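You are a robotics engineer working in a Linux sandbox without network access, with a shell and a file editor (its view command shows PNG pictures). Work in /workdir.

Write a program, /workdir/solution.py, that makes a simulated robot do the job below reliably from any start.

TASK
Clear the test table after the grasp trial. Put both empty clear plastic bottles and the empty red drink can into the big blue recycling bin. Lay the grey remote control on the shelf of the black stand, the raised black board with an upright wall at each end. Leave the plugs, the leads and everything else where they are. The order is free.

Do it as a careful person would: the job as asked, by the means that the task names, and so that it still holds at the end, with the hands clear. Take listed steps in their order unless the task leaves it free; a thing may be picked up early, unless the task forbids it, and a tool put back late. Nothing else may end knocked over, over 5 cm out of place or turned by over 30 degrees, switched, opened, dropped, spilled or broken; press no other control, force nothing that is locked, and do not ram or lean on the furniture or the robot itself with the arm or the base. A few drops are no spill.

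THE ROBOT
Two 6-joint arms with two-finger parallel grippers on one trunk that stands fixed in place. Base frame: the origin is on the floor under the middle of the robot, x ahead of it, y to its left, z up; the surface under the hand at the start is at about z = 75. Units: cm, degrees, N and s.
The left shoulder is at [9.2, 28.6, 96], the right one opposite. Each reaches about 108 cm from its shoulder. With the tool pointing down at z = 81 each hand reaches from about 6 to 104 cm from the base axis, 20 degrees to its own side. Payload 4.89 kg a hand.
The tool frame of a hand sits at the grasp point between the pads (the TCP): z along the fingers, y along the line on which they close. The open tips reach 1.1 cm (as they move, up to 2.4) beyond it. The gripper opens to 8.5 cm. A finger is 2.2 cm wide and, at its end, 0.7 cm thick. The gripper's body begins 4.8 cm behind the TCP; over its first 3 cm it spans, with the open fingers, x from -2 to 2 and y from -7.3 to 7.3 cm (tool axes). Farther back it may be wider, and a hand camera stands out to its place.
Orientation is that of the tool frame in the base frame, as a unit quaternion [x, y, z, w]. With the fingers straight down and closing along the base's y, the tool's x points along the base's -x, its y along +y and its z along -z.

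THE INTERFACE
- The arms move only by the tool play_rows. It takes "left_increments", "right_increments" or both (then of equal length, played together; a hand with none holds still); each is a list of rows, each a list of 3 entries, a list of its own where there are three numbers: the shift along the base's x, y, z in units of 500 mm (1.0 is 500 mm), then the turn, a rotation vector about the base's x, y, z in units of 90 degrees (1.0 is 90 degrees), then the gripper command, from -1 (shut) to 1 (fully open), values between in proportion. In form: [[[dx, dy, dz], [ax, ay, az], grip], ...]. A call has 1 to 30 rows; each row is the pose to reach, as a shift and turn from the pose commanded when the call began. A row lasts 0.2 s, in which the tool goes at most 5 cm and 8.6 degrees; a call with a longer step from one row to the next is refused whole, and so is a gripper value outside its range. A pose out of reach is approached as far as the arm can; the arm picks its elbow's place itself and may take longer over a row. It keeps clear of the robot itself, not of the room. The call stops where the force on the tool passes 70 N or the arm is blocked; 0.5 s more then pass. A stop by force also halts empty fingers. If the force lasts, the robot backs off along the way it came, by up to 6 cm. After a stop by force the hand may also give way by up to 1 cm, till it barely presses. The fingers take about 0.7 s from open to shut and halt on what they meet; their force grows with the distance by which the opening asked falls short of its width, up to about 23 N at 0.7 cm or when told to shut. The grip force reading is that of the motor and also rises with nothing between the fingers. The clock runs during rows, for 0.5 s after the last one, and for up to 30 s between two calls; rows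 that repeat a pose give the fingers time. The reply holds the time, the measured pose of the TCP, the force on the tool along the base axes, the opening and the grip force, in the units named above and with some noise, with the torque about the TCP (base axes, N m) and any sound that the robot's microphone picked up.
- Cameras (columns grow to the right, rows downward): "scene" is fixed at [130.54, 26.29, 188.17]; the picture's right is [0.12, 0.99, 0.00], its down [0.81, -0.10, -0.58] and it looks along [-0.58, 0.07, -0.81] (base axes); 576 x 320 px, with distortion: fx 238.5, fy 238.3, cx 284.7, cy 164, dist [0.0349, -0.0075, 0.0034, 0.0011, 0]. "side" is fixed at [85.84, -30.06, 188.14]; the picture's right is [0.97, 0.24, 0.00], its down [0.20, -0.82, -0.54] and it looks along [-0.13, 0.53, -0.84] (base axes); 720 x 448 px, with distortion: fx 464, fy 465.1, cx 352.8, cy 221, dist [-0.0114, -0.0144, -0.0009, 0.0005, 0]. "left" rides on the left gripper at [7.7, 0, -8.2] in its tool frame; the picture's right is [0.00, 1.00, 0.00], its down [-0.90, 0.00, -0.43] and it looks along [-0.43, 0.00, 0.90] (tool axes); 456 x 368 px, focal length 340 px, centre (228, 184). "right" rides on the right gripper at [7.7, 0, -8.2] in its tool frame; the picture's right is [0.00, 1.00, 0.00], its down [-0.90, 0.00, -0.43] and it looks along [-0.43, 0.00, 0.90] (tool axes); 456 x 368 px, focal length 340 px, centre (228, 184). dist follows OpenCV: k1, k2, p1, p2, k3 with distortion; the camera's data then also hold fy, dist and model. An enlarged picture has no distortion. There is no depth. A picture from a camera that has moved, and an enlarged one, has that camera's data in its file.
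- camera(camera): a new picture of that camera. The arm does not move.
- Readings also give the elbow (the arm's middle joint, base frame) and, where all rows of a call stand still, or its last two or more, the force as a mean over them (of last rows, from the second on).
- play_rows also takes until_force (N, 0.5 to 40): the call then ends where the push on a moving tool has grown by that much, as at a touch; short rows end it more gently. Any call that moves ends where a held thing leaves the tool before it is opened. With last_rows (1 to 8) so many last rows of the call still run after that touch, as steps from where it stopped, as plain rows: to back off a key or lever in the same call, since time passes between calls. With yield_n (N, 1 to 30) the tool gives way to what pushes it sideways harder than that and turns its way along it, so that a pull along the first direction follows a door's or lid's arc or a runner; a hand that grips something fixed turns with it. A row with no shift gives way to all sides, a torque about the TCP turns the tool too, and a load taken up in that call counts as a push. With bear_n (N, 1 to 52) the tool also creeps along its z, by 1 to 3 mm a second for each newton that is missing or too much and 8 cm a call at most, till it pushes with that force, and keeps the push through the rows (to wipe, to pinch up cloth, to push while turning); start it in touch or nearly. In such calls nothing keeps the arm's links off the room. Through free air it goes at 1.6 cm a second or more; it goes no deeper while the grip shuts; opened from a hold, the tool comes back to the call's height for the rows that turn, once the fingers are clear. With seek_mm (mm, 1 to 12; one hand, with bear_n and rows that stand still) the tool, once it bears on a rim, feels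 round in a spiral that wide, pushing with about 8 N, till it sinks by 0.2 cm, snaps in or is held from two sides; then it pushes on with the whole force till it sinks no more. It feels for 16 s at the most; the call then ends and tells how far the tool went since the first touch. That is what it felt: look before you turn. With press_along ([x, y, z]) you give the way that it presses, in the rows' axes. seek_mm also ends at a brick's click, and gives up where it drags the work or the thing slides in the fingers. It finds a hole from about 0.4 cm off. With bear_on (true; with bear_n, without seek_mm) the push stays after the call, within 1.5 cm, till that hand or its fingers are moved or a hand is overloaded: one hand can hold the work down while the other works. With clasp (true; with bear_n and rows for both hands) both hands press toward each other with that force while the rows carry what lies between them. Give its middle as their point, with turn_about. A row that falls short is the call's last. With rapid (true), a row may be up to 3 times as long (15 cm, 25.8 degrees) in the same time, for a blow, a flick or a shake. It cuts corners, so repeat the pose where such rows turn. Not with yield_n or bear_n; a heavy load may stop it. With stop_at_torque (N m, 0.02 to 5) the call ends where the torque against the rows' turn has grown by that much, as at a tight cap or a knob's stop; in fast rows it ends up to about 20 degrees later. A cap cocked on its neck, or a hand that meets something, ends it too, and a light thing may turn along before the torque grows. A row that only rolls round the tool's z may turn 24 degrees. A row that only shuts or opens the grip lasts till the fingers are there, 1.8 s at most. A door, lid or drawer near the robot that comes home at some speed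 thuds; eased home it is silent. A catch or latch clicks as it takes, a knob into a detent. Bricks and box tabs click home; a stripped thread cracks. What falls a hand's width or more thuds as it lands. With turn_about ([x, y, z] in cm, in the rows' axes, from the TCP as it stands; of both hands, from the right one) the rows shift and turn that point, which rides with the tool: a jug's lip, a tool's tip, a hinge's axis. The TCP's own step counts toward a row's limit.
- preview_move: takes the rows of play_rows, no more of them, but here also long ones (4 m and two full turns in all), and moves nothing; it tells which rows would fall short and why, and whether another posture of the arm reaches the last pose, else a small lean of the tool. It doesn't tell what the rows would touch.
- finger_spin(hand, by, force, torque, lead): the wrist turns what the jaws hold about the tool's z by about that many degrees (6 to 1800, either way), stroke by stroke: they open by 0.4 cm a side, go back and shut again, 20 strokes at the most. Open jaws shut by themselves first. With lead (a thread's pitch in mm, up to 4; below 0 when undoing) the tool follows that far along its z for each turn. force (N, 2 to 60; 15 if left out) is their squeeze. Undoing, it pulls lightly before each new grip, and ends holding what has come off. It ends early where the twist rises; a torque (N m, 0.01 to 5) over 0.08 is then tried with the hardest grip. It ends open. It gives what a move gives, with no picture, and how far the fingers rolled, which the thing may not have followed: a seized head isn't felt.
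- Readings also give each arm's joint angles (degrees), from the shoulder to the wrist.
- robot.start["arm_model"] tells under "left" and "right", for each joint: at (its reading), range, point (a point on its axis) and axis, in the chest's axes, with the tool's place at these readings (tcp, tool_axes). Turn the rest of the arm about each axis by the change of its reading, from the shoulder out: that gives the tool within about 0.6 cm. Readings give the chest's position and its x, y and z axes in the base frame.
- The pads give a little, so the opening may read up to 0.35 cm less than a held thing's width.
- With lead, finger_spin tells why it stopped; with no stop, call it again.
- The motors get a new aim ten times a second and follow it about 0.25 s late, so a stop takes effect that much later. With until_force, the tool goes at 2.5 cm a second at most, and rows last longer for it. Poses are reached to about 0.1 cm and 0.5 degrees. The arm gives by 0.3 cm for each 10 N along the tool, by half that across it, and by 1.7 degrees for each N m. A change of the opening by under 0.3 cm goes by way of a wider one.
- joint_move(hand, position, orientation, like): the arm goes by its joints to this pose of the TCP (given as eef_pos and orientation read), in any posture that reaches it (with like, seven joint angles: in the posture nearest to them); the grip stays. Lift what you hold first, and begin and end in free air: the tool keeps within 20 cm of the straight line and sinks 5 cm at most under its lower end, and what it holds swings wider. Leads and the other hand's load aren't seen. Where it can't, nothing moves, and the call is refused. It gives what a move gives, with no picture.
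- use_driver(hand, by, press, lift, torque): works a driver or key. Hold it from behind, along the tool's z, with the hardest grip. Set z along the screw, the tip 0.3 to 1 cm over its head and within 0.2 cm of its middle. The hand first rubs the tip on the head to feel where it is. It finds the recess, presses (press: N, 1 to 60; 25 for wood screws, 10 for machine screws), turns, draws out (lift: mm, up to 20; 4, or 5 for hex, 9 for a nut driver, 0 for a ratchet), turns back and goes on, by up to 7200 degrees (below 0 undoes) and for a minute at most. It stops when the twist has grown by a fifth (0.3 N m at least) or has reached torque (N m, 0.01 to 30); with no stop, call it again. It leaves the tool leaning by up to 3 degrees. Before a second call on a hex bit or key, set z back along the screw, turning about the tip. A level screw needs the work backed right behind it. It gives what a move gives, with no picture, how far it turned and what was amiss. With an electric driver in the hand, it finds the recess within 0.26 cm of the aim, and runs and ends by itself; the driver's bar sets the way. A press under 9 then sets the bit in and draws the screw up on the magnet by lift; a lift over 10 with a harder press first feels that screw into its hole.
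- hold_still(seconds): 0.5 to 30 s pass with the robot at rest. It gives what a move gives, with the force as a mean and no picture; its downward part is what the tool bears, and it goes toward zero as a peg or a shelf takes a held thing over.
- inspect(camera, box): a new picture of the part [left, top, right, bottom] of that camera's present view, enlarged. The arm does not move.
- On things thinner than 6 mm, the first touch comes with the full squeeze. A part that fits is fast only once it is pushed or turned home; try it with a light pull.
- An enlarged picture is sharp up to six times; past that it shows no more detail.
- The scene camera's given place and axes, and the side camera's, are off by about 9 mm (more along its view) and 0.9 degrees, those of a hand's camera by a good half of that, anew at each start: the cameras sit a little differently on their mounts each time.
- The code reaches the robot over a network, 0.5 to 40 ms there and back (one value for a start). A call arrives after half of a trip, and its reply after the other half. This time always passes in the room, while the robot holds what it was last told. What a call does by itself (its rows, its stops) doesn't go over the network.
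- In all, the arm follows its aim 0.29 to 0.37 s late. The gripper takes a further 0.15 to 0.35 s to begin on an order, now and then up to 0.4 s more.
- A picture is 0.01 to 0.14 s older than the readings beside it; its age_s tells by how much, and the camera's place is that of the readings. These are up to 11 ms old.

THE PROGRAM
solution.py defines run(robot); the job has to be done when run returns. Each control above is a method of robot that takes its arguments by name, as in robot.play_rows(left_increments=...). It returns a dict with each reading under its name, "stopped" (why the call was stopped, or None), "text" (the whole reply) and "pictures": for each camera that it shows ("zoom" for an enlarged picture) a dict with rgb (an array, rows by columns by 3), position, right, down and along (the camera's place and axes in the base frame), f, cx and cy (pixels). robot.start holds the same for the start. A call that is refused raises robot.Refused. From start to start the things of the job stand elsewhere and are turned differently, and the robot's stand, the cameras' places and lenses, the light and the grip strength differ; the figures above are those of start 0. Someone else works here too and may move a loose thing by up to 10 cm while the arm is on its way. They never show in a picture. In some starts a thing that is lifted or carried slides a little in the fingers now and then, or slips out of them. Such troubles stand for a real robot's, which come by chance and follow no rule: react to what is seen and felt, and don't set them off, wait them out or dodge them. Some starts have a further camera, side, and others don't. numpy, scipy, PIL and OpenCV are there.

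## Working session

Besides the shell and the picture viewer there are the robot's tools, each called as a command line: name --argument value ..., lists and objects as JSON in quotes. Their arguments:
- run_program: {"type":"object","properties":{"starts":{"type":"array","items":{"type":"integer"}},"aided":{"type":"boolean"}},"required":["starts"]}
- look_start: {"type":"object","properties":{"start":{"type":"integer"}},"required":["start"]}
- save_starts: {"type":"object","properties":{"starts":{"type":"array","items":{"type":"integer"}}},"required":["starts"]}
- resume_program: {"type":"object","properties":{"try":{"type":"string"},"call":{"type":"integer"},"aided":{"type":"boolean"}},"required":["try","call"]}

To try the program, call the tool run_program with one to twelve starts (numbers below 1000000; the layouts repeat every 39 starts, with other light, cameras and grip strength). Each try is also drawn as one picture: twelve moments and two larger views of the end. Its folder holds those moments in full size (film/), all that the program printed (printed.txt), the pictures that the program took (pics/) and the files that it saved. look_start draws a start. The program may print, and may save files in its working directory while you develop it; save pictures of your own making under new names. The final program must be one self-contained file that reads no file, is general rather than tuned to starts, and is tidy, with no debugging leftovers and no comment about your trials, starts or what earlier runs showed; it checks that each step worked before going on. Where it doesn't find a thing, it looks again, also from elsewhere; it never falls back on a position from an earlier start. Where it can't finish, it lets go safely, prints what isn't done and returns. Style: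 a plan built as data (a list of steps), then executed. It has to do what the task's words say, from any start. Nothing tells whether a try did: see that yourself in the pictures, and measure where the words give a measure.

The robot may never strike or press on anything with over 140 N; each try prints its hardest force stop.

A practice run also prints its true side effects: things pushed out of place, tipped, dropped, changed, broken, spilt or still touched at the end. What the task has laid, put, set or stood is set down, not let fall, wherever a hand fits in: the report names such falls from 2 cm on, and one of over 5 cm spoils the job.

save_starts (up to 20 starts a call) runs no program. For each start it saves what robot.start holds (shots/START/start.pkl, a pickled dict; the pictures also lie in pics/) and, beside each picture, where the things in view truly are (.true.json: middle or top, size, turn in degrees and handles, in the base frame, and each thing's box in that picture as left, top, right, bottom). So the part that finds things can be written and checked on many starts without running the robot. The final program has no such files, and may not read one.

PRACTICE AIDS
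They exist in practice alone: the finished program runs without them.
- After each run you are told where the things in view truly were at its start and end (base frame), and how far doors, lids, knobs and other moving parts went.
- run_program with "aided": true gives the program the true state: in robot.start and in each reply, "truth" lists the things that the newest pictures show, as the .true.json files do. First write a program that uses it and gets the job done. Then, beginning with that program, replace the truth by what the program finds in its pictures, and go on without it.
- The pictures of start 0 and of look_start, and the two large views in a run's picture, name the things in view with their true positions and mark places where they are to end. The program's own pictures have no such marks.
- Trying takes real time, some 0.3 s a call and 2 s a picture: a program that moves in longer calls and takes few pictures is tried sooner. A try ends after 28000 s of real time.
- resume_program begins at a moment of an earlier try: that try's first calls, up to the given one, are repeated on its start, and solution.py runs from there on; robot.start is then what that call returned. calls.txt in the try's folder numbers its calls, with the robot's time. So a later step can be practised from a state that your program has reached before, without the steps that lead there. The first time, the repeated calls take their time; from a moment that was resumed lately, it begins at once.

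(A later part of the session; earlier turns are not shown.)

```bash
cd /workdir; cat src/e_view.py src/f_find.py
```

```text
# ---------------------------------------------------------------- pictures

def ramp(value, low, high):
    return np.clip((value - low) / (high - low), 0, 1)


def white_of(rgb):
    """The colour of the table, which is the brightest large surface in a picture."""
    pixels = rgb[::3, ::3].reshape(-1, 3).astype(np.float32)
    brightness = pixels.mean(1)
    top = np.percentile(brightness, 92)
    bright = pixels[(brightness > 0.7 * top) & (brightness <= top) & (pixels.max(1) < 252)]
    return np.median(bright / bright.mean(1, keepdims=True), 0) * top


def disc(size):
    return cv2.getStructuringElement(cv2.MORPH_ELLIPSE, [int(size) | 1] * 2)


def colour_maps(rgb, white, scale):
    """How much each pixel looks like the things that matter. scale: pixels in a cm."""
    colours = (cv2.GaussianBlur(rgb.astype(np.float32), (0, 0), 0.7) + 4) / white
    r, g, b = np.moveaxis(colours, -1, 0)
    high, low = colours.max(-1), colours.min(-1)
    plain = ramp(1 - low / high, 0.3, 0.2)
    lit = cv2.morphologyEx(high, cv2.MORPH_CLOSE, np.ones([int(7.5 * scale) | 1] * 2, np.uint8))
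    unlit = cv2.morphologyEx(high, cv2.MORPH_OPEN, np.ones([int(12 * scale) | 1] * 2, np.uint8))
    return {
        "shade": -np.log(low),
        "dark": ramp(high, 0.9, 0.2),
        "black": ramp(high, 0.7, 0.45),
        "grey": plain * ramp(high / lit, 0.86, 0.74) * ramp(high, 0.25, 0.33),
        "pale": plain * ramp(high / unlit, 1.3, 1.7),
        "blue": ramp(1 - np.maximum(r, g) / b, 0.08, 0.2) * ramp(high, 0.1, 0.16),
        "label": ramp(1 - r / np.minimum(g, b), 0.06, 0.2) * ramp(g / b, 0.6, 0.72) * ramp(high, 0.3, 0.4),
        "red": ramp(1 - np.maximum(g, b) / r, 0.06, 0.2) * ramp((g - b) / np.maximum(r - b, 0.01), 0.55, 0.4) * ramp(high, 0.12, 0.18),
    }


class View:
    """A picture with its camera's pose. Pixels that are covered up count as unknown."""

    def __init__(self, picture, white, mount=np.eye(4)):
        self.pose = frame(picture["position"], unit(np.array(picture["right"])), unit(np.array(picture["along"]))) @ mount
        self.eye, self.focal = self.pose[:3, 3], picture["f"]
        self.centre = np.array([picture["cx"], picture["cy"]]) - 0.5
        self.scale = self.focal / np.clip(self.depth(self.point_at(self.centre, TABLE + 3)), 15, 250)
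        self.maps = colour_maps(picture["rgb"], white, self.scale)

    def depth(self, points):
        return np.maximum((points - self.eye) @ self.pose[:3, 2], 1)

    def project(self, points):
        return self.centre + self.focal * (points - self.eye) @ self.pose[:3, :2] / self.depth(points)[..., None]

    def point_at(self, pixel, height):
        """Where the ray through this pixel passes this height."""
        ray = self.pose[:3, :3] @ np.r_[pixel - self.centre, self.focal]
        return self.eye + ray * (height - self.eye[2]) / min(ray[2], -1e-3)

    def sample(self, colour, pixels):
        pixels = pixels.astype(np.float32)
        values = cv2.remap(self.maps[colour], pixels.reshape(1, -1, 2), None, cv2.INTER_LINEAR, borderValue=np.nan)
        return values.reshape(pixels.shape[:-1])

    def hull(self, points):
        """The closed outline of a convex set of points."""
        corners = cv2.convexHull(self.project(points).astype(np.float32))[:, 0]
        return np.vstack([corners, corners[:1]])

    def cover(self, solids):
        """Marks what lies behind these convex sets of points as unknown."""
        mask = np.zeros(self.maps["shade"].shape, np.uint8)
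        for points in solids:
            if self.depth(points).min() > 1:
                cv2.fillConvexPoly(mask, np.round(self.hull(points)).astype(np.int32), 1)
        for values in self.maps.values():
            values[mask > 0] = np.nan

    def contrast(self, outline, colour, full, gaps):
        """For points all along an outline: how much more of the colour lies inside than outside."""
        lengths = np.r_[0, np.cumsum(np.linalg.norm(np.diff(outline, axis=0), axis=1))]
        stations = np.linspace(0, lengths[-1], 161)
        line = np.stack([np.interp(stations, lengths, outline[:, i]) for i in (0, 1)], 1)
        outward = unit(np.diff(line, axis=0))[:, ::-1] * (1, -1) * np.sign(cv2.contourArea(outline.astype(np.float32), True))
        steps = np.multiply.outer(np.outer((-1, 1), gaps), outward)
        inside, outside = self.sample(colour, (line[1:] + line[:-1]) / 2 + steps)
        return np.clip((inside - outside) / full, -1, 1)


def solid(outline, sides=32):
    """Points on the surface that an outline of (x, radius) pairs sweeps around the x axis."""
    around = level(np.arange(sides) * 360 / sides)[:, [2, 0, 1]]
    return np.concatenate([x * X + radius * around for x, radius in outline])


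# The edge of an open finger's pad as its hand's camera sees it: x, y and z in the tool frame.
PAD_EDGE = np.array([(1.0, 4.85, 0.93), (1.0, 4.25, 0.93), (0.7, 4.25, 1.1), (-0.7, 4.25, 1.1), (-0.98, 4.25, 0.98),
                     (-1.1, 4.25, 0.7), (-1.1, 4.25, -0.8)])


def search_simplex(score, start, steps):
    """The values near start with the best score."""
    simplex = start + np.vstack([np.zeros(len(start)), np.diag(steps)])
    options = {"initial_simplex": simplex, "xatol": 0.02, "fatol": 0.002, "maxfev": 200}
    return minimize(lambda values: -score(values), start, method="Nelder-Mead", options=options).x


def find_mount(pictures, white):
    """How a hand's camera is shifted on its mount, judged by where its pictures show the open fingers."""
    camera = dict(pictures[0], position=CAMERA[:3, 3], right=CAMERA[:3, 0], along=CAMERA[:3, 2])
    view = View(dict(camera, rgb=np.max([picture["rgb"] for picture in pictures], 0)), white)

    def score(shift, gaps):
        outlines = [view.project(PAD_EDGE * mirror - shift) for mirror in HANDS.values()]
        return np.nan_to_num([view.contrast(outline, "dark", 0.8, gaps) for outline in outlines]).mean()

    shifts = grid(*[np.arange(-1.2, 1.3, 0.3)] * 3).T
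    shift = max(shifts, key=partial(score, gaps=(4, 8, 12)))
    for gaps in ((2, 4, 8), (1, 2)):
        shift = search_simplex(partial(score, gaps=gaps), shift, [0.1] * 3)
    return shifted(np.eye(4), shift @ CAMERA[:3, :3]), score(shift, (2, 3))


# ---------------------------------------------------------------- finding things in pictures

SOLIDS = {
    "bottle": solid(OUTLINES["bottle"][:5], 24),
    "can": solid(OUTLINES["can"], 24),
    "remote": np.array([(x, side * y, z) for x, y in OUTLINES["remote"] for side in (-1, 1) for z in (-0.6, 0.75)]),
    "bin": solid([(0, BIN_FOOT), (BIN_HEIGHT - 0.8, BIN_RIM), (BIN_HEIGHT, BIN_RIM - 0.1)], 48),
}
# The coloured part of a wall, as (x, radius) pairs. The bottles' labels sit at two heights; a can may be either way up.
BANDS = {
    "bottle": np.array([[(-0.85, 3.15), (3.2, 3.15)], [(0.45, 3.15), (4.55, 3.15)]]),
    "can": np.array([[(-4.3, 3.2), (4.5, 3.2), (5.4, 2.8)], [(-5.4, 2.8), (-4.5, 3.2), (4.3, 3.2)]]),
}
COLOURS = {"bottle": "label", "can": "red", "remote": "grey", "bin": "blue"}
PATCH_AREAS = {"bottle": (3, 70), "can": (10, 200), "remote": (30, 300)}  # square cm
WIDE, NARROW = (0.4, 0.9, 1.6), (0.1, 0.25, 0.5)  # cm to either side of an outline at which colours are compared


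def band_outline(view, pose, band):
    """The outline of the visible side of a band."""
    _, y, z = (view.eye - pose[:3, 3]) @ pose[:3, :3]
    spread = np.arccos(min(band[:, 1].max() / np.hypot(y, z), 0.99))
    around = level(np.degrees(np.arctan2(z, y) + np.linspace(-spread, spread, 13)))[:, [2, 0, 1]]
    arcs = np.array([x * X + radius * around for x, radius in band])
    return view.project(place_points(pose, np.vstack([arcs[0], arcs[1:-1, -1], arcs[-1, ::-1], arcs[-2::-1, 0]])))


def cues(view, kind, band, pose, gaps):
    """The contrast along a thing's outlines, in its own colour and in shade."""
    gaps = np.maximum(np.multiply(gaps, view.focal / view.depth(pose[:3, 3])), 1)
    hull = view.hull(place_points(pose, SOLIDS[kind]))
    if kind == "remote":  # darker than the table, lighter than the shelf
        return [view.contrast(hull, "shade", 0.35 if pose[2, 3] < TABLE + SHELF_HEIGHT else -0.35, gaps)]
    if kind == "bin":
        return [view.contrast(hull, "blue", 1, gaps)]
    shade = view.contrast(hull, "shade", 0.2, gaps)
    return [view.contrast(band_outline(view, pose, band), COLOURS[kind], 1, gaps), abs(shade) if kind == "can" else shade]


def agreement(views, kind, band, pose, gaps):
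    return sum(np.nansum(cue) / cue.size for view in views for cue in cues(view, kind, band, pose, gaps))


def moved(pose, values):
    """The pose shifted by x and y and, given a third value, turned about the vertical."""
    turn = turned(6 * values[2] * Z) if len(values) > 2 else np.eye(4)
    return shifted(turn @ shifted(pose, -pose[:3, 3]), pose[:3, 3] + (values[0], values[1], 0))


def slide(score, pose, free):
    """Slides (and, with three free values, turns) a pose to where score(pose, gaps) is best."""
    for gaps, step in ((WIDE, 0.8), (NARROW, 0.2)):
        pose = moved(pose, search_simplex(lambda values: score(moved(pose, values), gaps), np.zeros(free), [step] * free))
    return pose


@dataclass
class Sighting:
    thing: Thing
    quality: float  # how much of its outlines in view the pictures bear out, from 0 to 1
    seen: float     # the share of the outlines that is in view


def fit(views, thing):
    """The best Sighting close to this pose of the thing."""
    sightings = []
    for band in BANDS.get(thing.kind, [None]):
        pose = slide(partial(agreement, views, thing.kind, band), thing.pose, 2 if thing.standing else 3)
        values = np.concatenate([cues(view, thing.kind, band, pose, (0.25, 0.6)) for view in views], 1)
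        seen = np.isfinite(values).mean((1, 2))
        borne_out = np.maximum(np.nan_to_num(values).mean((1, 2)), 0) / np.maximum(seen, 0.5 / len(views))
        sightings.append(Sighting(Thing(thing.kind, pose), borne_out[0] * borne_out[-1], seen.mean()))
    return max(sightings, key=lambda sighting: sighting.quality)


def patches(view, kind, floor):
    """The middles of the patches of this colour that are about as large as on a thing of this kind."""
    mask = (view.maps["pale" if kind == "remote" and floor > TABLE else COLOURS[kind]] > 0.5).astype(np.uint8)
    mask = cv2.morphologyEx(mask, cv2.MORPH_CLOSE, disc(view.scale * (0.5 if kind == "remote" else 1.2)))
    if kind == "remote":
        mask = cv2.morphologyEx(mask, cv2.MORPH_OPEN, disc(view.scale * 1.8))  # parts it from the leads
    _, _, stats, middles = cv2.connectedComponentsWithStats(mask)
    for pixels, middle in zip(stats[1:, cv2.CC_STAT_AREA], middles[1:]):
        if PATCH_AREAS[kind][0] < pixels * (view.depth(view.point_at(middle, floor + 3)) / view.focal) ** 2 < PATCH_AREAS[kind][1]:
            yield middle


def guesses(view, kind, pixel, floor):
    """The ways in which a thing may lie or stand on this floor, with its colour at this pixel."""
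    band = BANDS[kind].mean(0) if kind in BANDS else None
    along, radius = (band[:, 0].mean(), OUTLINES[kind][:, 1].max()) if kind in BANDS else (0, REMOTE_THICKNESS / 2)
    point = view.point_at(pixel, floor + radius)
    lying = [frame(point - (along + slid) * axis, axis, Z) for axis in level(np.arange(0, 360, 15.0)) for slid in (-1.2, 0, 1.2)]
    poses = [max(lying, key=lambda pose: agreement([view], kind, band, pose, WIDE))]
    if kind == "bottle":
        poses.append(frame(poses[0][:3] @ (2 * along, 0, 0, 1), -poses[0][:3, 0], Z))
    if kind in BANDS:
        point = view.point_at(pixel, floor + OUTLINES[kind][-1, 0] + along)
        poses.append(frame(point + 2.5 * unit((point - view.eye) * (1, 1, 0)) - along * Z, Z, X))
    return [Thing(kind, pose) for pose in poses]


def sight_things(view, world, kinds):
    """The best Sighting for each patch of colour that may be a thing on the table or on the shelf."""
    furniture = World(world.stand)
    for kind, floor in itertools.product(kinds, (TABLE, TABLE + SHELF_HEIGHT)):
        for pixel in patches(view, kind, floor):
            over_shelf = world.over_shelf(view.point_at(pixel, TABLE + SHELF_HEIGHT + 1), 0)
            if over_shelf == (floor > TABLE) and world.on_table(view.point_at(pixel, floor + 3)):
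                things = [t for t in guesses(view, kind, pixel, floor)
                          if furniture.distance(t.middle[None] + (t.middle[2] - floor) * Z) > -0.5]
                if things:
                    yield max((fit([view], thing) for thing in things), key=lambda sighting: sighting.quality)


def bin_at(spot):
    return Thing("bin", frame(np.r_[spot, TABLE], Z, X))


def sight_bin(views):
    """The best Sighting of the bin, begun from the largest blue patch in each view."""
    sightings = []
    for view in views:
        _, _, stats, middles = cv2.connectedComponentsWithStats((view.maps["blue"] > 0.5).astype(np.uint8))
        for pixel in middles[1:][np.argsort(-stats[1:, cv2.CC_STAT_AREA])[:1]]:
            spots = view.point_at(pixel, TABLE + 0.6 * BIN_HEIGHT)[:2] + grid(*[np.arange(-12, 13, 2)] * 2).T
            spot = max(spots, key=lambda spot: agreement([view], "bin", None, bin_at(spot).pose, (1, 2, 3)))
            sightings.append(fit([view], bin_at(spot)))
    return max(sightings, key=lambda sighting: sighting.quality * sighting.seen, default=None)


def stand_faces():
    """The stand's black faces, each as its normal and a grid of points from corner to corner."""
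    end, side, outer = SHELF_LENGTH / 2, SHELF_WIDTH / 2, SHELF_LENGTH / 2 + WALL_THICKNESS
    boxes = [(-X, (-outer, -side, 0), (-outer, side, WALL_HEIGHT)), (X, (-end, -side, SHELF_HEIGHT), (-end, side, WALL_HEIGHT)),
             (Z, (-end, -side, SHELF_HEIGHT), (end, side, SHELF_HEIGHT)), (Y, (-outer, side, 0), (outer, side, SHELF_HEIGHT)),
             (-X, (end, -side, SHELF_HEIGHT), (end, side, WALL_HEIGHT))]
    return [(normal, grid(*[np.unique(np.linspace(a, b, 7)) for a, b in zip(low, high)]).T) for normal, low, high in boxes]


STAND_FACES = stand_faces()


def stand_agreement(views, pose, gaps):
    """How well a stand at this pose explains the black in the views and its edges."""
    total = 0
    for view, (normal, points) in itertools.product(views, STAND_FACES):
        points = place_points(pose, points)
        if (view.eye - points[0]) @ pose[:3, :3] @ normal > 5 and view.depth(points).min() > 5:
            scale, outline = view.focal / view.depth(points).mean(), view.hull(points)
            edges = np.nan_to_num(view.contrast(outline, "black", 1, np.maximum(np.multiply(gaps, scale), 1))).mean()
            inside = view.project(0.85 * points + 0.15 * points.mean(0))
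            white = np.nansum(1 - view.sample("black", inside)) / len(inside)
            total += (edges - white) * cv2.arcLength(outline, False) / scale / 100
    return total


def rough_stand(views):
    """The pose anywhere on the table that suits the stand best."""
    poses = frame(grid(np.arange(76, 120, 4), np.arange(-80, 90, 4), [TABLE]).T, X, Z)
    pose = max(poses, key=lambda pose: stand_agreement(views, pose, (2, 4, 6)))
    return moved(pose, search_simplex(lambda v: stand_agreement(views, moved(pose, v), (1, 2, 3)), np.zeros(3), [2, 2, 0.5]))
```

```bash
cd /workdir; cat src/h_work.py my/z_aided.py my/z_common.py my/lib.py
```

```text
# ---------------------------------------------------------------- the work

SQUEEZE = {"bottle": 11, "can": 9, "remote": 16}  # N; empty bottles and cans are easily crushed
VANTAGE_POINTS = np.array([(-14, -44, 0), (-52, -44, 0), (-50, -4, 0), (-50, 32, 0), (8, -44, 0), (-58, -84, 0), (0, 0, 25),
                           (-60, 64, 0), (-4, 34, 0)], float)  # from the foot of the stand's middle


class Moved(Trouble):
    """A thing is not where the plan had it."""


def apart(a, b):
    """How far the ends of two poses of a thing lie from each other."""
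    ends = np.array([(-8.0, 0, 0), (8, 0, 0)])
    return np.linalg.norm(place_points(a.pose, ends) - place_points(b.pose, ends), axis=1).max()


class Worker:
    """Looks, plans and acts, and checks what came of it."""

    def __init__(self, robot):
        self.body, self.world = Body(robot), World()
        self.eyes = Eyes(robot, self.body)
        self.rng = np.random.default_rng(0)
        self.bin_home = None

    # -- getting about

    def clearance(self, hand, joints, load=None):
        self.world.joints = {name: self.body.joints(name) for name in HANDS}
        return self.world.clearance(hand, joints, self.body.opening(hand), load)

    def at_rest(self):
        """The room as it is when the idle arm has been parked."""
        return replace(self.world, joints=dict.fromkeys(HANDS, PARKED))

    def travel(self, hand, joints, load=None):
        if np.abs(joints - self.body.joints(hand)).max() < 1:
            return
        path = find_path(self.body.joints(hand), joints, partial(self.clearance, hand, load=load), self.rng)
        if not path:
            raise Trouble("there is no free way")
        stopped = self.body.follow(hand, path)
        if stopped:
            raise Trouble(stopped)

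    def park(self, hand):
        if np.abs(PARKED - self.body.joints(hand)).max() > 3:
            self.travel(hand, PARKED)

    def go_to(self, hand, pose, load=None):
        self.park(other(hand))
        self.travel(hand, solve_joints(hand, pose), load)

    # -- looking

    def look_at(self, point, distance, tilt=0, hands=HANDS, avoid=()):
        """A view of the point by a hand's camera, or None where no hand gets one."""
        found = plan_view(self.at_rest(), {hand: self.body.joints(hand) for hand in hands}, point, distance, tilt, avoid)
        if not found:
            return None
        hand, pose = found
        self.body.set_grip(hand, FULL_OPENING)
        self.go_to(hand, pose)
        return self.eyes.shoot(hand)

    def notice(self, view):
        """Adds the loose things that this view shows for the first time."""
        for thing in self.eyes.detect(view, self.world):
            if not any(t.kind == thing.kind and np.linalg.norm(t.middle - thing.middle) < 6 for t in self.world.things):
                self.world.things.append(thing)

    def waiting(self, kind):
        """The things of this kind that are not yet in their place, the nearest first."""
        return sorted((t for t in self.world.things if t.kind == kind and not self.world.in_place(t)), key=lambda t: t.middle[0])

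    def search(self, found, first=None):
        """Looks the table over, beginning around the point first, until found() is true."""
        points = place_points(self.world.stand, VANTAGE_POINTS)
        if first is not None:
            points = [first, *sorted(points, key=lambda point: np.linalg.norm(point - first))]
        for tilt in (12, 36):
            for point in points:
                if found():
                    return
                view = self.look_at(point, 52, tilt)
                if view:
                    self.notice(view)

    def examine(self, thing):
        """Measures the thing's pose from close by. Raises Moved when it is gone."""
        view = self.look_at(thing.middle, 32, 36 if thing.standing else 0)
        seen = view and self.eyes.locate([view], thing)
        if not seen:
            self.world = self.world.without(thing)
            if view:
                self.notice(view)
            raise Moved(f"the {thing.kind} is not where it was")
        thing.pose = seen.pose

    def check_bin(self):
        """Tells whether the bin has been moved, and keeps track of it."""
        spot = self.eyes.track_bin(self.world)
        moved = np.linalg.norm(spot - self.world.bin) > 0.8
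        if moved:
            print('BIN MOVED', self.world.bin, spot)
            self.world = self.world.with_bin_at(spot)
        return moved

    # -- handling

    def approach(self, thing, reach):
        """Goes to the hover pose, makes sure that the thing is still there and goes in."""
        self.body.set_grip(reach.hand, reach.opening)
        self.go_to(reach.hand, reach.hover)
        seen = self.eyes.locate([self.eyes.shoot(reach.hand, 'hover')], thing)
        if not seen or apart(seen, thing) > 0.8:
            raise Moved(f"the {thing.kind} is not where it was")
        if self.body.glide(reach.hand, reach.goal, step=0.5, until_force=4):
            self.body.glide(reach.hand, reach.hover)
            raise Trouble("the hand met something on its way in")

    def take(self, thing, grasp, reach):
        hand = reach.hand
        self.approach(thing, reach)
        if not self.body.squeeze(hand, grasp.width, SQUEEZE[thing.kind]):
            self.body.set_grip(hand, reach.opening)
            self.body.glide(hand, reach.hover)
            raise Trouble(f"the fingers missed the {thing.kind}")
        self.world = self.world.without(thing)
        self.body.glide(hand, shifted(reach.goal, 1.5 * Z), step=0.6)
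        self.body.glide(hand, reach.hover, step=1.5)
        self.check_hold(hand)
        self.eyes.shoot(hand, 'lifted')

    def check_hold(self, hand):
        if not self.body.holds(hand):
            raise Trouble("the thing slipped out of the fingers")

    def set_down(self, kind, transfer):
        hand, reach, held, tried = transfer.place.hand, transfer.place, transfer.grasp.held, []
        for _ in range(6):
            self.go_to(hand, reach.hover, load_of(kind, held))
            self.check_hold(hand)
            seen = self.eyes.in_hand(self.eyes.shoot(hand, 'carried'), kind, held)
            slid = apart(Thing(kind, seen), Thing(kind, held)) > 0.8
            if slid:
                print('SLID', np.linalg.inv(held) @ seen)
                held = seen
            if not (self.check_bin() or slid):
                short = self.lower(reach)
                self.check_hold(hand)
                if short < 2.5 or len(tried) > 2:
                    break
                tried.append((reach.goal @ held)[:3, 3])
                self.body.glide(hand, reach.hover)
            reach = transfer.destination(self.at_rest(), hand, kind, held, transfer.grasp.width, tried=tried) or reach
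        else:
            raise Trouble(f"found no place for the {kind}")
        self.eyes.shoot(hand, 'down')
        self.world.things.append(Thing(kind, self.body.pose(hand) @ held))
        self.body.set_grip(hand, reach.opening)
        self.body.glide(hand, shifted(self.body.pose(hand), 4 * unit((reach.hover - reach.goal)[:3, 3])), step=1)
        self.body.glide(hand, reach.hover, step=2)
        self.eyes.shoot(hand, 'left')

    def lower(self, reach):
        """Lowers the held thing until it touches. Returns how far short of the goal that was."""
        hand = reach.hand
        stop = self.body.glide(hand, shifted(reach.goal, 1.5 * Z), step=0.5, until_force=4)
        if not stop:
            stop = self.body.glide(hand, shifted(reach.goal, -0.8 * Z), step=0.15, until_force=2.5)
        short = self.body.pose(hand)[2, 3] - reach.goal[2, 3]
        print('   touch', round(short, 2), stop and stop[:70], self.body.readings[hand + '_ft_force'])
        return short

    def swing(self, remote, swing):
        hand = swing.reach.hand
        self.approach(remote, swing.reach)
        stop = self.body.glide(hand, shifted(swing.reach.goal, swing.stroke), step=0.5, until_force=10)
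        print('   swing', stop, self.body.readings[hand + '_ft_force'], 'expect', swing.outcome[:2, 3].round(1), np.degrees(np.arctan2(swing.outcome[1, 0], swing.outcome[0, 0])).round())
        self.body.glide(hand, shifted(self.body.pose(hand), -0.08 * swing.stroke), step=1)
        self.body.glide(hand, shifted(self.body.pose(hand), 6 * Z))
        remote.pose = swing.outcome

    def move_bin(self, spot, reach):
        hand = reach.hand
        self.body.set_grip(hand, reach.opening)
        self.go_to(hand, reach.hover)
        self.eyes.shoot(hand, 'rim')
        if self.check_bin():
            raise Moved("the bin is not where it was")
        if self.body.glide(hand, reach.goal, step=0.5, until_force=4):
            self.body.glide(hand, reach.hover)
            raise Trouble("the hand met the bin")
        self.body.set_grip(hand, 0)
        self.body.glide(hand, shifted(reach.goal, 0.6 * Z), step=0.3)
        for corner in bin_route(self.world.bin, spot)[1:]:
            if self.body.glide(hand, shifted(reach.goal, np.r_[corner - self.world.bin, 0.6]), step=0.5, until_force=10):
                break
        self.body.glide(hand, shifted(self.body.pose(hand), -0.6 * Z), step=0.3)
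        self.world = self.world.with_bin_at(self.world.bin + (self.body.pose(hand) - reach.goal)[:2, 3])
        self.body.set_grip(hand, reach.opening)
        self.body.glide(hand, shifted(self.body.pose(hand), 7 * Z))
        self.check_bin()

    # -- the steps of the job

    def advance(self, kind, first):
        """One move toward bringing a thing of this kind to its place."""
        self.search(lambda: self.waiting(kind), first)
        if not self.waiting(kind):
            return
        thing = self.waiting(kind)[0]
        self.last = thing.middle
        self.check_bin()
        self.examine(thing)
        move = plan_job(self.at_rest(), thing)
        print(kind, type(move).__name__, 'relay' if isinstance(getattr(move, 'destination', 0), partial) else '', thing.middle.round(1), self.body.readings['time_s'])
        if isinstance(move, Swing):
            self.swing(thing, move)
        elif move:
            self.take(thing, move.grasp, move.pick)
            self.set_down(kind, move)
        else:
            spot = find_bin_spot(self.at_rest(), thing, self.bin_home)
            if spot is None:
                raise Trouble(f"the {kind} is out of reach")
            self.move_bin(spot, plan_bin_move(self.at_rest(), spot))

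    def deliver(self, kind, count):
        """Works until so many things of this kind are in their place."""
        self.last = None
        for _ in range(8):
            if sum(t.kind == kind and self.world.in_place(t) for t in self.world.things) >= count:
                return
            try:
                self.advance(kind, self.last)
            except Trouble as trouble:
                print(f"{kind}: {trouble}", self.body.readings['time_s'])
                self.eyes.shoot('scene', 'trouble')


import pickle, time
KINDS={'drink can':'can','water bottle':'bottle','remote control':'remote'}
def things_of(truth):
    out=[]
    caps=[np.array(t['centre']) for t in truth if t['name']=='bottle cap']
    for t in truth:
        k=KINDS.get(t['name'])
        if not k: continue
        c=np.array(t['centre'])
        if k=='can': pose=frame(c,Z,X) if t['tilt']<30 or t['tilt']>150 else frame(c,level(t['yaw']-90.),Z)
        elif k=='bottle':
            pose=frame(c,Z,X) if t['tilt']<30 else frame(c,level(t['yaw']-90.),Z)
        else: pose=frame(c,level(t['yaw']*1.),Z)
        out.append(Thing(k,pose))
    return out
LOG=[]
def brief(truth): return ' '.join(f"{t['name'].split()[-1]}{t['centre']}{t['yaw']:.0f}/{t['tilt']}".replace(' ','') for t in truth if t['name'] in(*KINDS,'recycling bin'))
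class Eyes:
    def __init__(s,robot,body): s.robot,s.body,s.seen=robot,body,set()
    def shoot(s,cam,note=''):
        r=s.robot.camera(camera=cam)
        LOG.append(dict(cam=cam,note=note,reply=r,readings={k:v for k,v in s.body.readings.items() if k not in('pictures','truth')}))
        new=[x for x in brief(r['truth']).split() if x not in s.seen]; s.seen|=set(new)
        if new: print('      pic',len(LOG),cam,note,*new)
        return r
    def detect(s,view,world): return [t for t in things_of(view['truth']) if not world.in_bin(t)]
    def locate(s,views,thing):
        c=[t for v in views for t in things_of(v['truth']) if t.kind==thing.kind and np.linalg.norm(t.middle-thing.middle)<4]
        if not c: return None
        t=c[0]
        if t.standing and thing.standing: return Thing(t.kind,shifted(thing.pose,t.middle-thing.middle))
        return t
    def track_bin(s,world):
        return np.array([t for t in s.shoot('scene')['truth'] if t['name']=='recycling bin'][0]['centre'][:2])
    def in_hand(s,view,kind,held):
        tool=s.body.pose(LOG[-1]['cam']); exp=tool@held
        t=min([t for t in view['truth'] if KINDS.get(t['name'])==kind],key=lambda t:np.linalg.norm(t['centre']-exp[:3,3]))
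        d=(np.linalg.inv(tool)@np.r_[t['centre'],1])[:3]-held[:3,3]
        print('   in hand',d.round(1),'tilt',t['tilt'],'held',held[:3,3].round(1),s.body.readings[LOG[-1]['cam']+'_finger_force'])
        return held
def run(robot):
    k=Worker(robot); w=k.world
    for t in robot.start['truth']:
        if t['name']=='black stand shelf': w.stand=frame([t['top'][0],t['top'][1],TABLE],X,Z)
        elif t['name']=='recycling bin': w.bin=np.array(t['centre'][:2])
    w.things=things_of(robot.start['truth']); k.bin_home=w.bin
    try:
        k.eyes.shoot('scene','start')
        for h in HANDS: k.park(h)
        k.eyes.shoot('scene','parked')
        for h in HANDS:
            k.eyes.shoot(h,'parked'); seen=[]
            pts=place_points(w.stand,np.array([(-28,-46,0),(-38,38,0.)]))
            p=min(pts,key=lambda p:np.linalg.norm(p-SHOULDER*HANDS[h]))
            for i in range(3):
                v=k.look_at(p,45,24,[h],seen); LOG[-1]['note']='calib'; seen.append(k.body.pose(h)@CAMERA); k.notice(v)
        k.search(lambda:len(k.world.things)>=4)
        for kind,n in(('can',1),('bottle',1),('bottle',2),('remote',1)): k.deliver(kind,n)
        if np.linalg.norm(k.world.bin-k.bin_home)>2: k.move_bin(*plan_bin_return(k.at_rest(),k.bin_home))
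        k.look_at([t for t in k.world.things if t.kind=='remote'][0].middle,35); LOG[-1]['note']='shelf'
        k.look_at(np.r_[k.world.bin,90],40); LOG[-1]['note']='bin'
        for h in HANDS: k.park(h)
    except Trouble as e:
        print('TROUBLE',e,k.body.readings['text']); k.eyes.shoot('scene','trouble')
    finally:
        print([l for l in k.body.readings['text'].split('\n') if 'so far' in l])
        pickle.dump(LOG,open('log.pkl','wb'))


import pickle, time
def things_of(truth):
    out=[]
    for t in truth:
        if t['name']=='drink can': k='can'
        elif t['name']=='water bottle': k='bottle'
        elif t['name']=='remote control': k='remote'
        else: continue
        tilt=t.get('tilt',0)
        if k=='can': pose=frame(t['centre'],Z,X) if t['centre'][2]>80 else frame(t['centre'],level(t['yaw']*1.),Z)
        elif k=='bottle': pose=frame(t['centre'],Z,X) if t['centre'][2]>83 else frame(t['centre'],level(t['yaw']-90.),Z)
        else: pose=frame(t['centre'],level(t['yaw']*1.),Z)
        out.append(Thing(k,pose))
    return out
LOG=[]
class Eyes:
    def __init__(s,robot,body): s.robot,s.body=robot,body
    def shoot(s,cam,note=''):
        r=s.robot.camera(camera=cam)
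        LOG.append(dict(cam=cam,note=note,reply=r,readings={k:v for k,v in s.body.readings.items() if k not in('pictures','truth')}))
        if note: print('   pic',len(LOG),cam,note,' '.join(f"{t['name'].split()[-1]}{t['centre']}{t['yaw']:.0f}/{t['tilt']}".replace(' ','') for t in r['truth'] if t['name'] in('water bottle','drink can','remote control','recycling bin')))
        return r
    def locate(s,views,thing):
        c=[t for v in views for t in things_of(v['truth']) if t.kind==thing.kind]
        if not c: return None
        t=min(c,key=lambda t:np.linalg.norm(t.middle-thing.middle))
        if t.standing and thing.standing: return Thing(t.kind,shifted(thing.pose,t.middle-thing.middle))
        return t

def setup(robot):
    k=Worker(robot); w=k.world
    tr=k.eyes.shoot('scene','setup')['truth']
    for t in tr:
        if t['name']=='black stand shelf': w.stand=frame([t['top'][0],t['top'][1],TABLE],X,Z)
        elif t['name']=='recycling bin': w.bin=np.array(t['centre'][:2])
    w.things=things_of(tr)
    for h in HANDS: k.body.grip[h]=k.body.opening(h)
    return k
import glob,os
_src=''.join(open(f).read() for f in sorted(glob.glob('/workdir/src/[a-y]_*.py')))
open('/workdir/my/_sol.py','w').write(_src)
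from _sol import *
from data import *
PARK=np.array([-50,-20,95,75,90,0.])
def tworld(s):
    st,d=load(s); w=World()
    w.stand=frame([*d['black stand shelf'][0]['top'][:2],TABLE],X,Z); w.bin=np.array(d['recycling bin'][0]['centre'][:2])
    w.things.append(Thing('can',frame(d['drink can'][0]['centre'],Z,X)))
    for t in d['water bottle']: w.things.append(Thing('bottle',frame(t['centre'],level(t['yaw']-90.),Z)))
    t=d['remote control'][0]; w.things.append(Thing('remote',frame(t['centre'],level(t['yaw']*1.),Z)))

    return w
ARMN=['sh']*2+['upper']*13+['elbow']*4+['fore']*11+['w1']*5+['w2']*4+['w3']*2
def why(w,hand,q,opening=8.5,load=None):
    if not allowed(q): return 'joints '+str(np.round(q))
    links,lr,tool=arm_balls(hand,q); balls=hand_balls(opening); names=ARMN+[f'hand{np.round(b[:3],1)}' for b in balls]
    m=np.r_[np.full(len(lr),ARM_MARGIN),np.where(balls[:,3]<1,0,HAND_MARGIN)]
    if load is not None: balls=np.vstack([balls,load]); names+=['load']*len(load); m=np.r_[m,np.zeros(len(load))]
    P=np.r_[links,place_points(tool,balls[:,:3])]; R=np.r_[lr,balls[:,3]]+m
    D={'table':P[:,2]-TABLE,'trunk':box_distance(P-TABLE*Z,TRUNK)}
    if w.bin is not None: D['bin']=bin_distance(P,w.bin)
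    for i,b in enumerate(FURNITURE): D[f'furn{i}']=box_distance(place_points(np.linalg.inv(w.stand),P),b[None])
    for i,t in enumerate(w.things): D[f'{t.kind}{i}']=ball_distance(P,place_points(t.pose,BALLS[t.kind][:,:3]),BALLS[t.kind][:,3])
    L=sorted(((d-R)[2:].min(),k,names[2+(d-R)[2:].argmin()]) for k,d in D.items())
    return f'c={w.clearance(hand,q[None],opening,load)[0]:.1f} q={np.round(q)} '+'; '.join(f'{a:.1f} {k}-{n}' for a,k,n in L[:2])
```

```bash
cd /workdir; cat my/ev.py my/t3.py my/t14.py my/t16.py my/logs.py my/data.py my/t17.py my/t18.py; ls runs | tail -30
```

```text
from lib import *
from logs import *
import time,sys
KINDS={'drink can':'can','water bottle':'bottle','remote control':'remote'}
def things_of(truth):
    out=[]
    for t in truth:
        k=KINDS.get(t['name'])
        if not k: continue
        c=np.array(t['centre']); st=k!='remote' and(t['tilt']<30 or t['tilt']>150)
        th=Thing(k,frame(c,Z,X) if st else frame(c,level(t['yaw']-(0. if k=='remote' else 90.)),Z)); th.tilt=t['tilt']; out.append(th)
    return out
M=pickle.load(open('mounts.pkl','rb'))
def toolpose(r,h):
    p=np.eye(4); p[:3,:3]=Rotation.from_quat(r[h+'_orientation']).as_matrix(); p[:3,3]=r[h+'_eef_pos']; return p
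def mkview(n,e):
    h=e['cam']; v=View(pic(e),*M[n,h]); r=e['readings']; half=r[h+'_opening']/2; tip=tip_reach(2*half)
    v.cover([place_points(toolpose(r,h),np.array([(x,s*(half+y),tip+z) for x in(-1.25,1.25) for y,z in((-0.1,0.15),(0.9,0.15),(-0.1,-5),(3.4,-5))])) for s in(-1,1)])
    return v
def err(a,b):
    d=(a.middle-b.middle); ang=0 if a.standing else (np.degrees(np.arctan2(a.axis[1],a.axis[0])-np.arctan2(b.axis[1],b.axis[0]))+180)%360-180
    if a.kind!='bottle': ang=(ang+90)%180-90
    return d,ang
def draw(v,e,things,col=(0,0,255),im=None,s=1):
    if im is None: im=cv2.resize(pic(e)['rgb'][...,::-1].copy(),None,fx=s,fy=s,interpolation=cv2.INTER_CUBIC)
    for t in things:
        for o in [v.hull(place_points(t.pose,SOLIDS[t.kind]))]+([band_outline(v,t.pose,BANDS[t.kind][0])] if t.kind in BANDS else []):
            cv2.polylines(im,[np.round((o+.5)*s-.5).astype(np.int32)],False,col,1)
    return im
BALL=unit(grid(*[(-1,0,1)]*3).T)
def robot_solids(r):
    out=[]
    for h in HANDS:
        c,rad,tool=arm_balls(h,np.delete(np.array(r[h+'_joint angles'],float),2))
        out+=list(c[:,None]+(rad[:,None,None]+1)*BALL)
    return out
def sceneview(p,r):
    K=np.array([[p['f'],0,p['cx']],[0,p['fy'],p['cy']],[0,0,1]]); K2=K.copy(); K2[1,1]=p['f']
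    rgb=cv2.undistort(p['rgb'],K,np.array(p['dist']),None,K2); v=View(dict(p,rgb=rgb),white_of(rgb)); v.rgb=rgb
    v.cover(robot_solids(r)+[place_points(toolpose(r,h),hand_balls(8.5)[:,:3])+0 for h in HANDS]); return v
from lib import *
import time,sys
def desc(p):
    if not p: return '   --   '
    if isinstance(p,Swing): return f'swing {p.reach.hand[0]} t{np.degrees(np.arccos(-p.reach.goal[2,2])):.0f} {p.reach.score:.1f}'
    g,a,b=p.grasp,p.pick,p.place; tilt=np.degrees(np.arccos(-a.goal[2,2])); off=(np.linalg.inv(g.held))[0,3]
    return ('RELAY%s '%p.destination.keywords['spot'].round() if isinstance(p.destination,partial) else '')+f'{a.hand[0]} t{tilt:2.0f} o{off:.0f} {a.score:.1f} {b.score:.1f}'
for s in ([int(a) for a in sys.argv[1:]] or STARTS):
    w=tworld(s); out=[]; t=time.time(); todo=list(w.things); home=w.bin
    while todo and len(out)<12:
        th=todo[0]; p=plan_job(w,th)
        if not p:
            spot=find_bin_spot(w,th,home)
            if spot is not None:
                out.append(f'BIN {plan_bin_move(w,spot).hand[0]} {w.bin[1]:.0f}>{spot[1]:.0f}'); w=w.with_bin_at(spot); continue
        out.append(desc(p))
        if isinstance(p,Swing): th.pose=p.outcome; continue
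        if p:
            th.pose=p.place.goal@p.grasp.held
            if isinstance(p.destination,partial): continue
        else: w=w.without(th)
        todo.pop(0)
    if w.bin is not home: out.append('back '+str(bool(plan_bin_return(w,home))))
    print(s,' | '.join(out),round(time.time()-t),flush=True)
from ev import *
from multiprocessing import Pool
def job(n):
    rows=[]; L=log(n); w=World(); t=[t for t in L[0]['reply']['truth'] if t['name']=='black stand shelf'][0]; w.stand=frame([*t['top'][:2],TABLE],X,Z)
    for i,e in enumerate(L):
        if e['cam']=='scene' or e['note'] not in('','parked','calib','shelf'): continue
        t0=time.time(); v=mkview(n,e); b=[t['centre'] for t in e['reply']['truth'] if t['name']=='recycling bin']
        T=[t for t in things_of(e['reply']['truth']) if not(b and np.linalg.norm(t.middle[:2]-b[0][:2])<9)]
        S=list(sight_things(v,w,('bottle','can','remote'))); dt=time.time()-t0
        for s in S:
            m=[t for t in T if t.kind==s.thing.kind and np.linalg.norm(t.middle-s.thing.middle)<7]
            if m:
                d,a=err(s.thing,m[0]); st='ok' if s.thing.standing==m[0].standing and abs(a)<20 and np.linalg.norm(d)<2.5 else 'wrong'
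                rows.append(dict(st=st,k=m[0].kind+'LS'[int(m[0].standing)],d=np.linalg.norm(d[:2]),a=a,q=(s.quality,s.seen),n=n,i=i+1,note=e['note'],dep=v.depth(m[0].middle),u=v.project(m[0].middle),pose=s.thing.pose,dt=dt))
            else: rows.append(dict(st='false',k=s.thing.kind+'LS'[int(s.thing.standing)],q=(s.quality,s.seen),n=n,i=i+1,note=e['note'],pose=s.thing.pose,u=v.project(s.thing.middle)))
        for t in T:
            u=v.project(t.middle)
            if 100<u[0]<356 and 40<u[1]<330 and not any(s.thing.kind==t.kind and np.linalg.norm(t.middle-s.thing.middle)<7 for s in S):
                rows.append(dict(st='miss',k=t.kind+'LS'[int(t.standing)],n=n,i=i+1,note=e['note'],u=u,pose=t.pose,q=(0,1)))
    return rows
def report(rows):
    for k in sorted({r['k'] for r in rows}):
        for st in('ok','wrong','false','miss'):
            for note in (('calib','','hover') if st=='ok' else (None,)):
                R=[r for r in rows if r['q'][1]>0.8 and r['k']==k and r['st']==st and(note is None or {'parked':'calib','shelf':''}.get(r['note'],r['note'])==note)]
                if not R: continue
                Q=np.array([r['q'] for r in R]); q=Q[:,0]
                if st=='ok': D=np.array([r['d'] for r in R]); print(f"{k:8s}ok {note:5s} n={len(R):3d} err {np.percentile(D,[50,90,100]).round(2)} ang {np.percentile([abs(r['a']) for r in R],[50,100]).round(1)} q {np.percentile(q,[0,10,50]).round(2)}")
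                else: print(f"{k:8s}{st} n={len(R)}",[(r['n'][9:],r['i'],r['note'][:1],*np.round(r['q'][:1],2).tolist()) for r in sorted(R,key=lambda r:-r['q'][0])[:5]])
if __name__=='__main__':
    rows=sum(Pool(2).map(job,[p.split('/')[-1] for p in sorted(glob.glob('../runs/015*'))]),[]); pickle.dump(rows,open('rows.pkl','wb'))
    report(rows); print('time',np.percentile([r['dt'] for r in rows if 'dt' in r],[50,100]))
from ev import *
def yaw(p): return np.degrees(np.arctan2(p[1,0],p[0,0]))
for s in STARTS:
    st,d=load(s); v=sceneview(st['pictures']['scene'],st); t=time.time()
    p=rough_stand([v])
    print(s,(p[:2,3]-d['black stand shelf'][0]['top'][:2]).round(1),yaw(p).round(1),round(stand_agreement([v],p,(1,2)),2),end=' | ' if STARTS.index(s)%4<3 else '\n')
print()
for name in sorted(glob.glob('../runs/015*')):
    n=name.split('/')[-1]; L=log(n); T={t['name']:t for t in L[0]['reply']['truth']}
    sv=sceneview(pic(L[1]),L[1]['readings']); hv=[mkview(n,e) for e in L[2:11] if e['note']=='parked']
    p=rough_stand([sv]+hv); V=[mkview(n,e) for e in L if e['note'] in('parked','shelf') and e['cam']!='scene']
    f=slide(partial(stand_agreement,V),p,3); b=sight_bin(hv)
    print(n,[((q[:2,3]-T['black stand shelf']['top'][:2]).round(1),yaw(q).round(1).item()) for q in(p,f)],[round(float(stand_agreement([v],f,(.5,1))),2) for v in V],'bin',(b.thing.middle[:2]-T['recycling bin']['centre'][:2]).round(1),round(b.quality,2),round(b.seen,2))
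import pickle,glob,numpy as np
from mont import mont
def log(name): return pickle.load(open(f'/workdir/runs/{name}/log.pkl','rb'))
def pic(e): return e['reply']['pictures'][e['cam']]
def show(name,idx,out='m.png',cols=4,w=456,h=368):
    L=log(name); mont([pic(L[i-1])['rgb'][...,::-1].copy() for i in idx],out,cols,w,h,[f"{i} {L[i-1]['cam']} {L[i-1]['note']}" for i in idx])
import pickle,json,glob,os,numpy as np,cv2
ROOT='/workdir/shots'
STARTS=sorted(map(int,os.listdir(ROOT)))
def load(s):
    st=pickle.load(open(f'{ROOT}/{s}/start.pkl','rb'))
    th={}
    for f in glob.glob(f'{ROOT}/{s}/pics/*true.json'):
        for t in json.load(open(f))['things']:
            th[(t['name'],tuple(t.get('centre',t.get('top'))))]=t
    d={}
    for k in sorted(th): d.setdefault(k[0],[]).append(th[k])
    return st,d
def proj(c,P):
    P=np.asarray(P,float); d=P-np.asarray(c['position'])
    z=d@np.asarray(c['along']); x=d@np.asarray(c['right'])/z; y=d@np.asarray(c['down'])/z
    if 'dist' in c:
        k1,k2,p1,p2,k3=c['dist']; r2=np.minimum(x*x+y*y,2.5); g=1+k1*r2+k2*r2**2+k3*r2**3
        x,y=x*g+2*p1*x*y+p2*(r2+2*x*x),y*g+p1*(r2+2*y*y)+2*p2*x*y
    return np.stack([c['cx']+c['f']*x,c['cy']+c.get('fy',c['f'])*y],-1),z
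def ray(c,uv):
    K=np.array([[c['f'],0,c['cx']],[0,c.get('fy',c['f']),c['cy']],[0,0,1]])
    x,y=cv2.undistortPoints(np.array([[uv]],float),K,np.array(c.get('dist',np.zeros(5)),float))[0,0]
    d=np.asarray(c['along'])+x*np.asarray(c['right'])+y*np.asarray(c['down']); return d/np.linalg.norm(d)
def ortho(c,xs,ys,z):
    X,Y=np.meshgrid(xs,ys,indexing='ij'); uv,dep=proj(c,np.stack([X,Y,np.full_like(X,z)],-1))
    h,w=c['rgb'].shape[:2]
    ok=(dep>0)&(uv[...,0]>0)&(uv[...,0]<w-1)&(uv[...,1]>0)&(uv[...,1]<h-1)
    return cv2.remap(c['rgb'],uv[...,0].astype('f4')-.5,uv[...,1].astype('f4')-.5,cv2.INTER_CUBIC),ok
from ev import *
def jq(r,h): return np.delete(np.array(r[h+'_joint angles'],float),2)
for n,idx in(('015_start0',(50,51,54,55,57,58)),('015_start7',(66,67,69,70))):
  L=log(n)
  for i in idx:
    e=L[i-1]; r=e['readings']; w=tworld(int(n[9:])); w.things=[]
    w.bin=np.array([t['centre'][:2] for x in L[:i-1] for t in x['reply']['truth'] if t['name']=='recycling bin'][-1])
    q=jq(r,'left'); c,rad,_=arm_balls('left',q); d=bin_distance(c,w.bin)-rad
    print(n,i,e['note'],w.bin,q.round(),'min',d.min().round(1),d.argmin(),ARMN[d.argmin()],c[d.argmin()].round(),[l for l in r['text'].split('\n') if 'block' in l or 'leant' in l], r['stopped'])
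w=tworld(0); w=w.with_bin_at(np.array([32.4,2.8])); th=w.things[3]; s=plan_job(w,th); 
for nm,p in(('hover',s.reach.hover),('goal',s.reach.goal),('end',shifted(s.reach.goal,s.stroke))):
    q=solve_joints('left',p); c,rad,_=arm_balls('left',q); d=bin_distance(c,w.bin)-rad; print(nm,why(w.without(th),'left',q,0),d[:22].round(1))
w=tworld(7); th=w.things[0]; p=plan_job(w,th); print(p.pick.hand,p.pick.score,p.place.score,p.destination)
q=solve_joints(p.pick.hand,p.pick.hover); print(why(w,p.pick.hand,q),why(w.without(th),p.pick.hand,q))
from ev import *
def jq(r,h): return np.delete(np.array(r[h+'_joint angles'],float),2)
ims=[]
for n,i,box in(('015_start0',51,(170,20,400,250)),('015_start0',55,(170,20,400,250)),('015_start7',67,(220,0,540,320))):
    e=log(n)[i-1]; v=sceneview(pic(e),e['readings']); s=4
    im=cv2.resize(v.rgb[...,::-1].copy(),None,fx=s,fy=s,interpolation=cv2.INTER_CUBIC)
    c,rad,_=arm_balls('left',jq(e['readings'],'left'))
    for a,b in((0,2),(2,15),(15,19),(19,30)):
        P=(c[a:b,None]+rad[a:b,None,None]*unit(grid(*[(-1,-.5,0,.5,1)]*3).T)).reshape(-1,3)
        cv2.polylines(im,[np.round((v.hull(P)+.5)*s).astype(np.int32)],False,(0,0,255),1)
    b=[t for t in e['reply']['truth'] if t['name']=='recycling bin'][0]
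    cv2.polylines(im,[np.round((v.hull(place_points(bin_at(np.array(b['centre'][:2])).pose,SOLIDS['bin']))+.5)*s).astype(np.int32)],False,(0,255,0),1)
    ims.append(im[box[1]*s:box[3]*s,box[0]*s:box[2]*s]); print(b)
mont(ims,'m.png',3,620,620)
w=tworld(7); w=w.with_bin_at(np.array([30.9,2.4])); th=w.things[3]; s=plan_job(w,th)
q=solve_joints('left',s.reach.goal); c,rad,_=arm_balls('left',q); print(q.round(),(bin_distance(c,w.bin)-rad)[:22].round(1))
003_start21
004_start4
005_start1
006_start1
007_start1
008_start1
009_start1
010_start1
011_start1
012_start1
013_start1
014_start1
015_start0
015_start1
015_start15
015_start21
015_start33
015_start4
015_start7
015_start9
```

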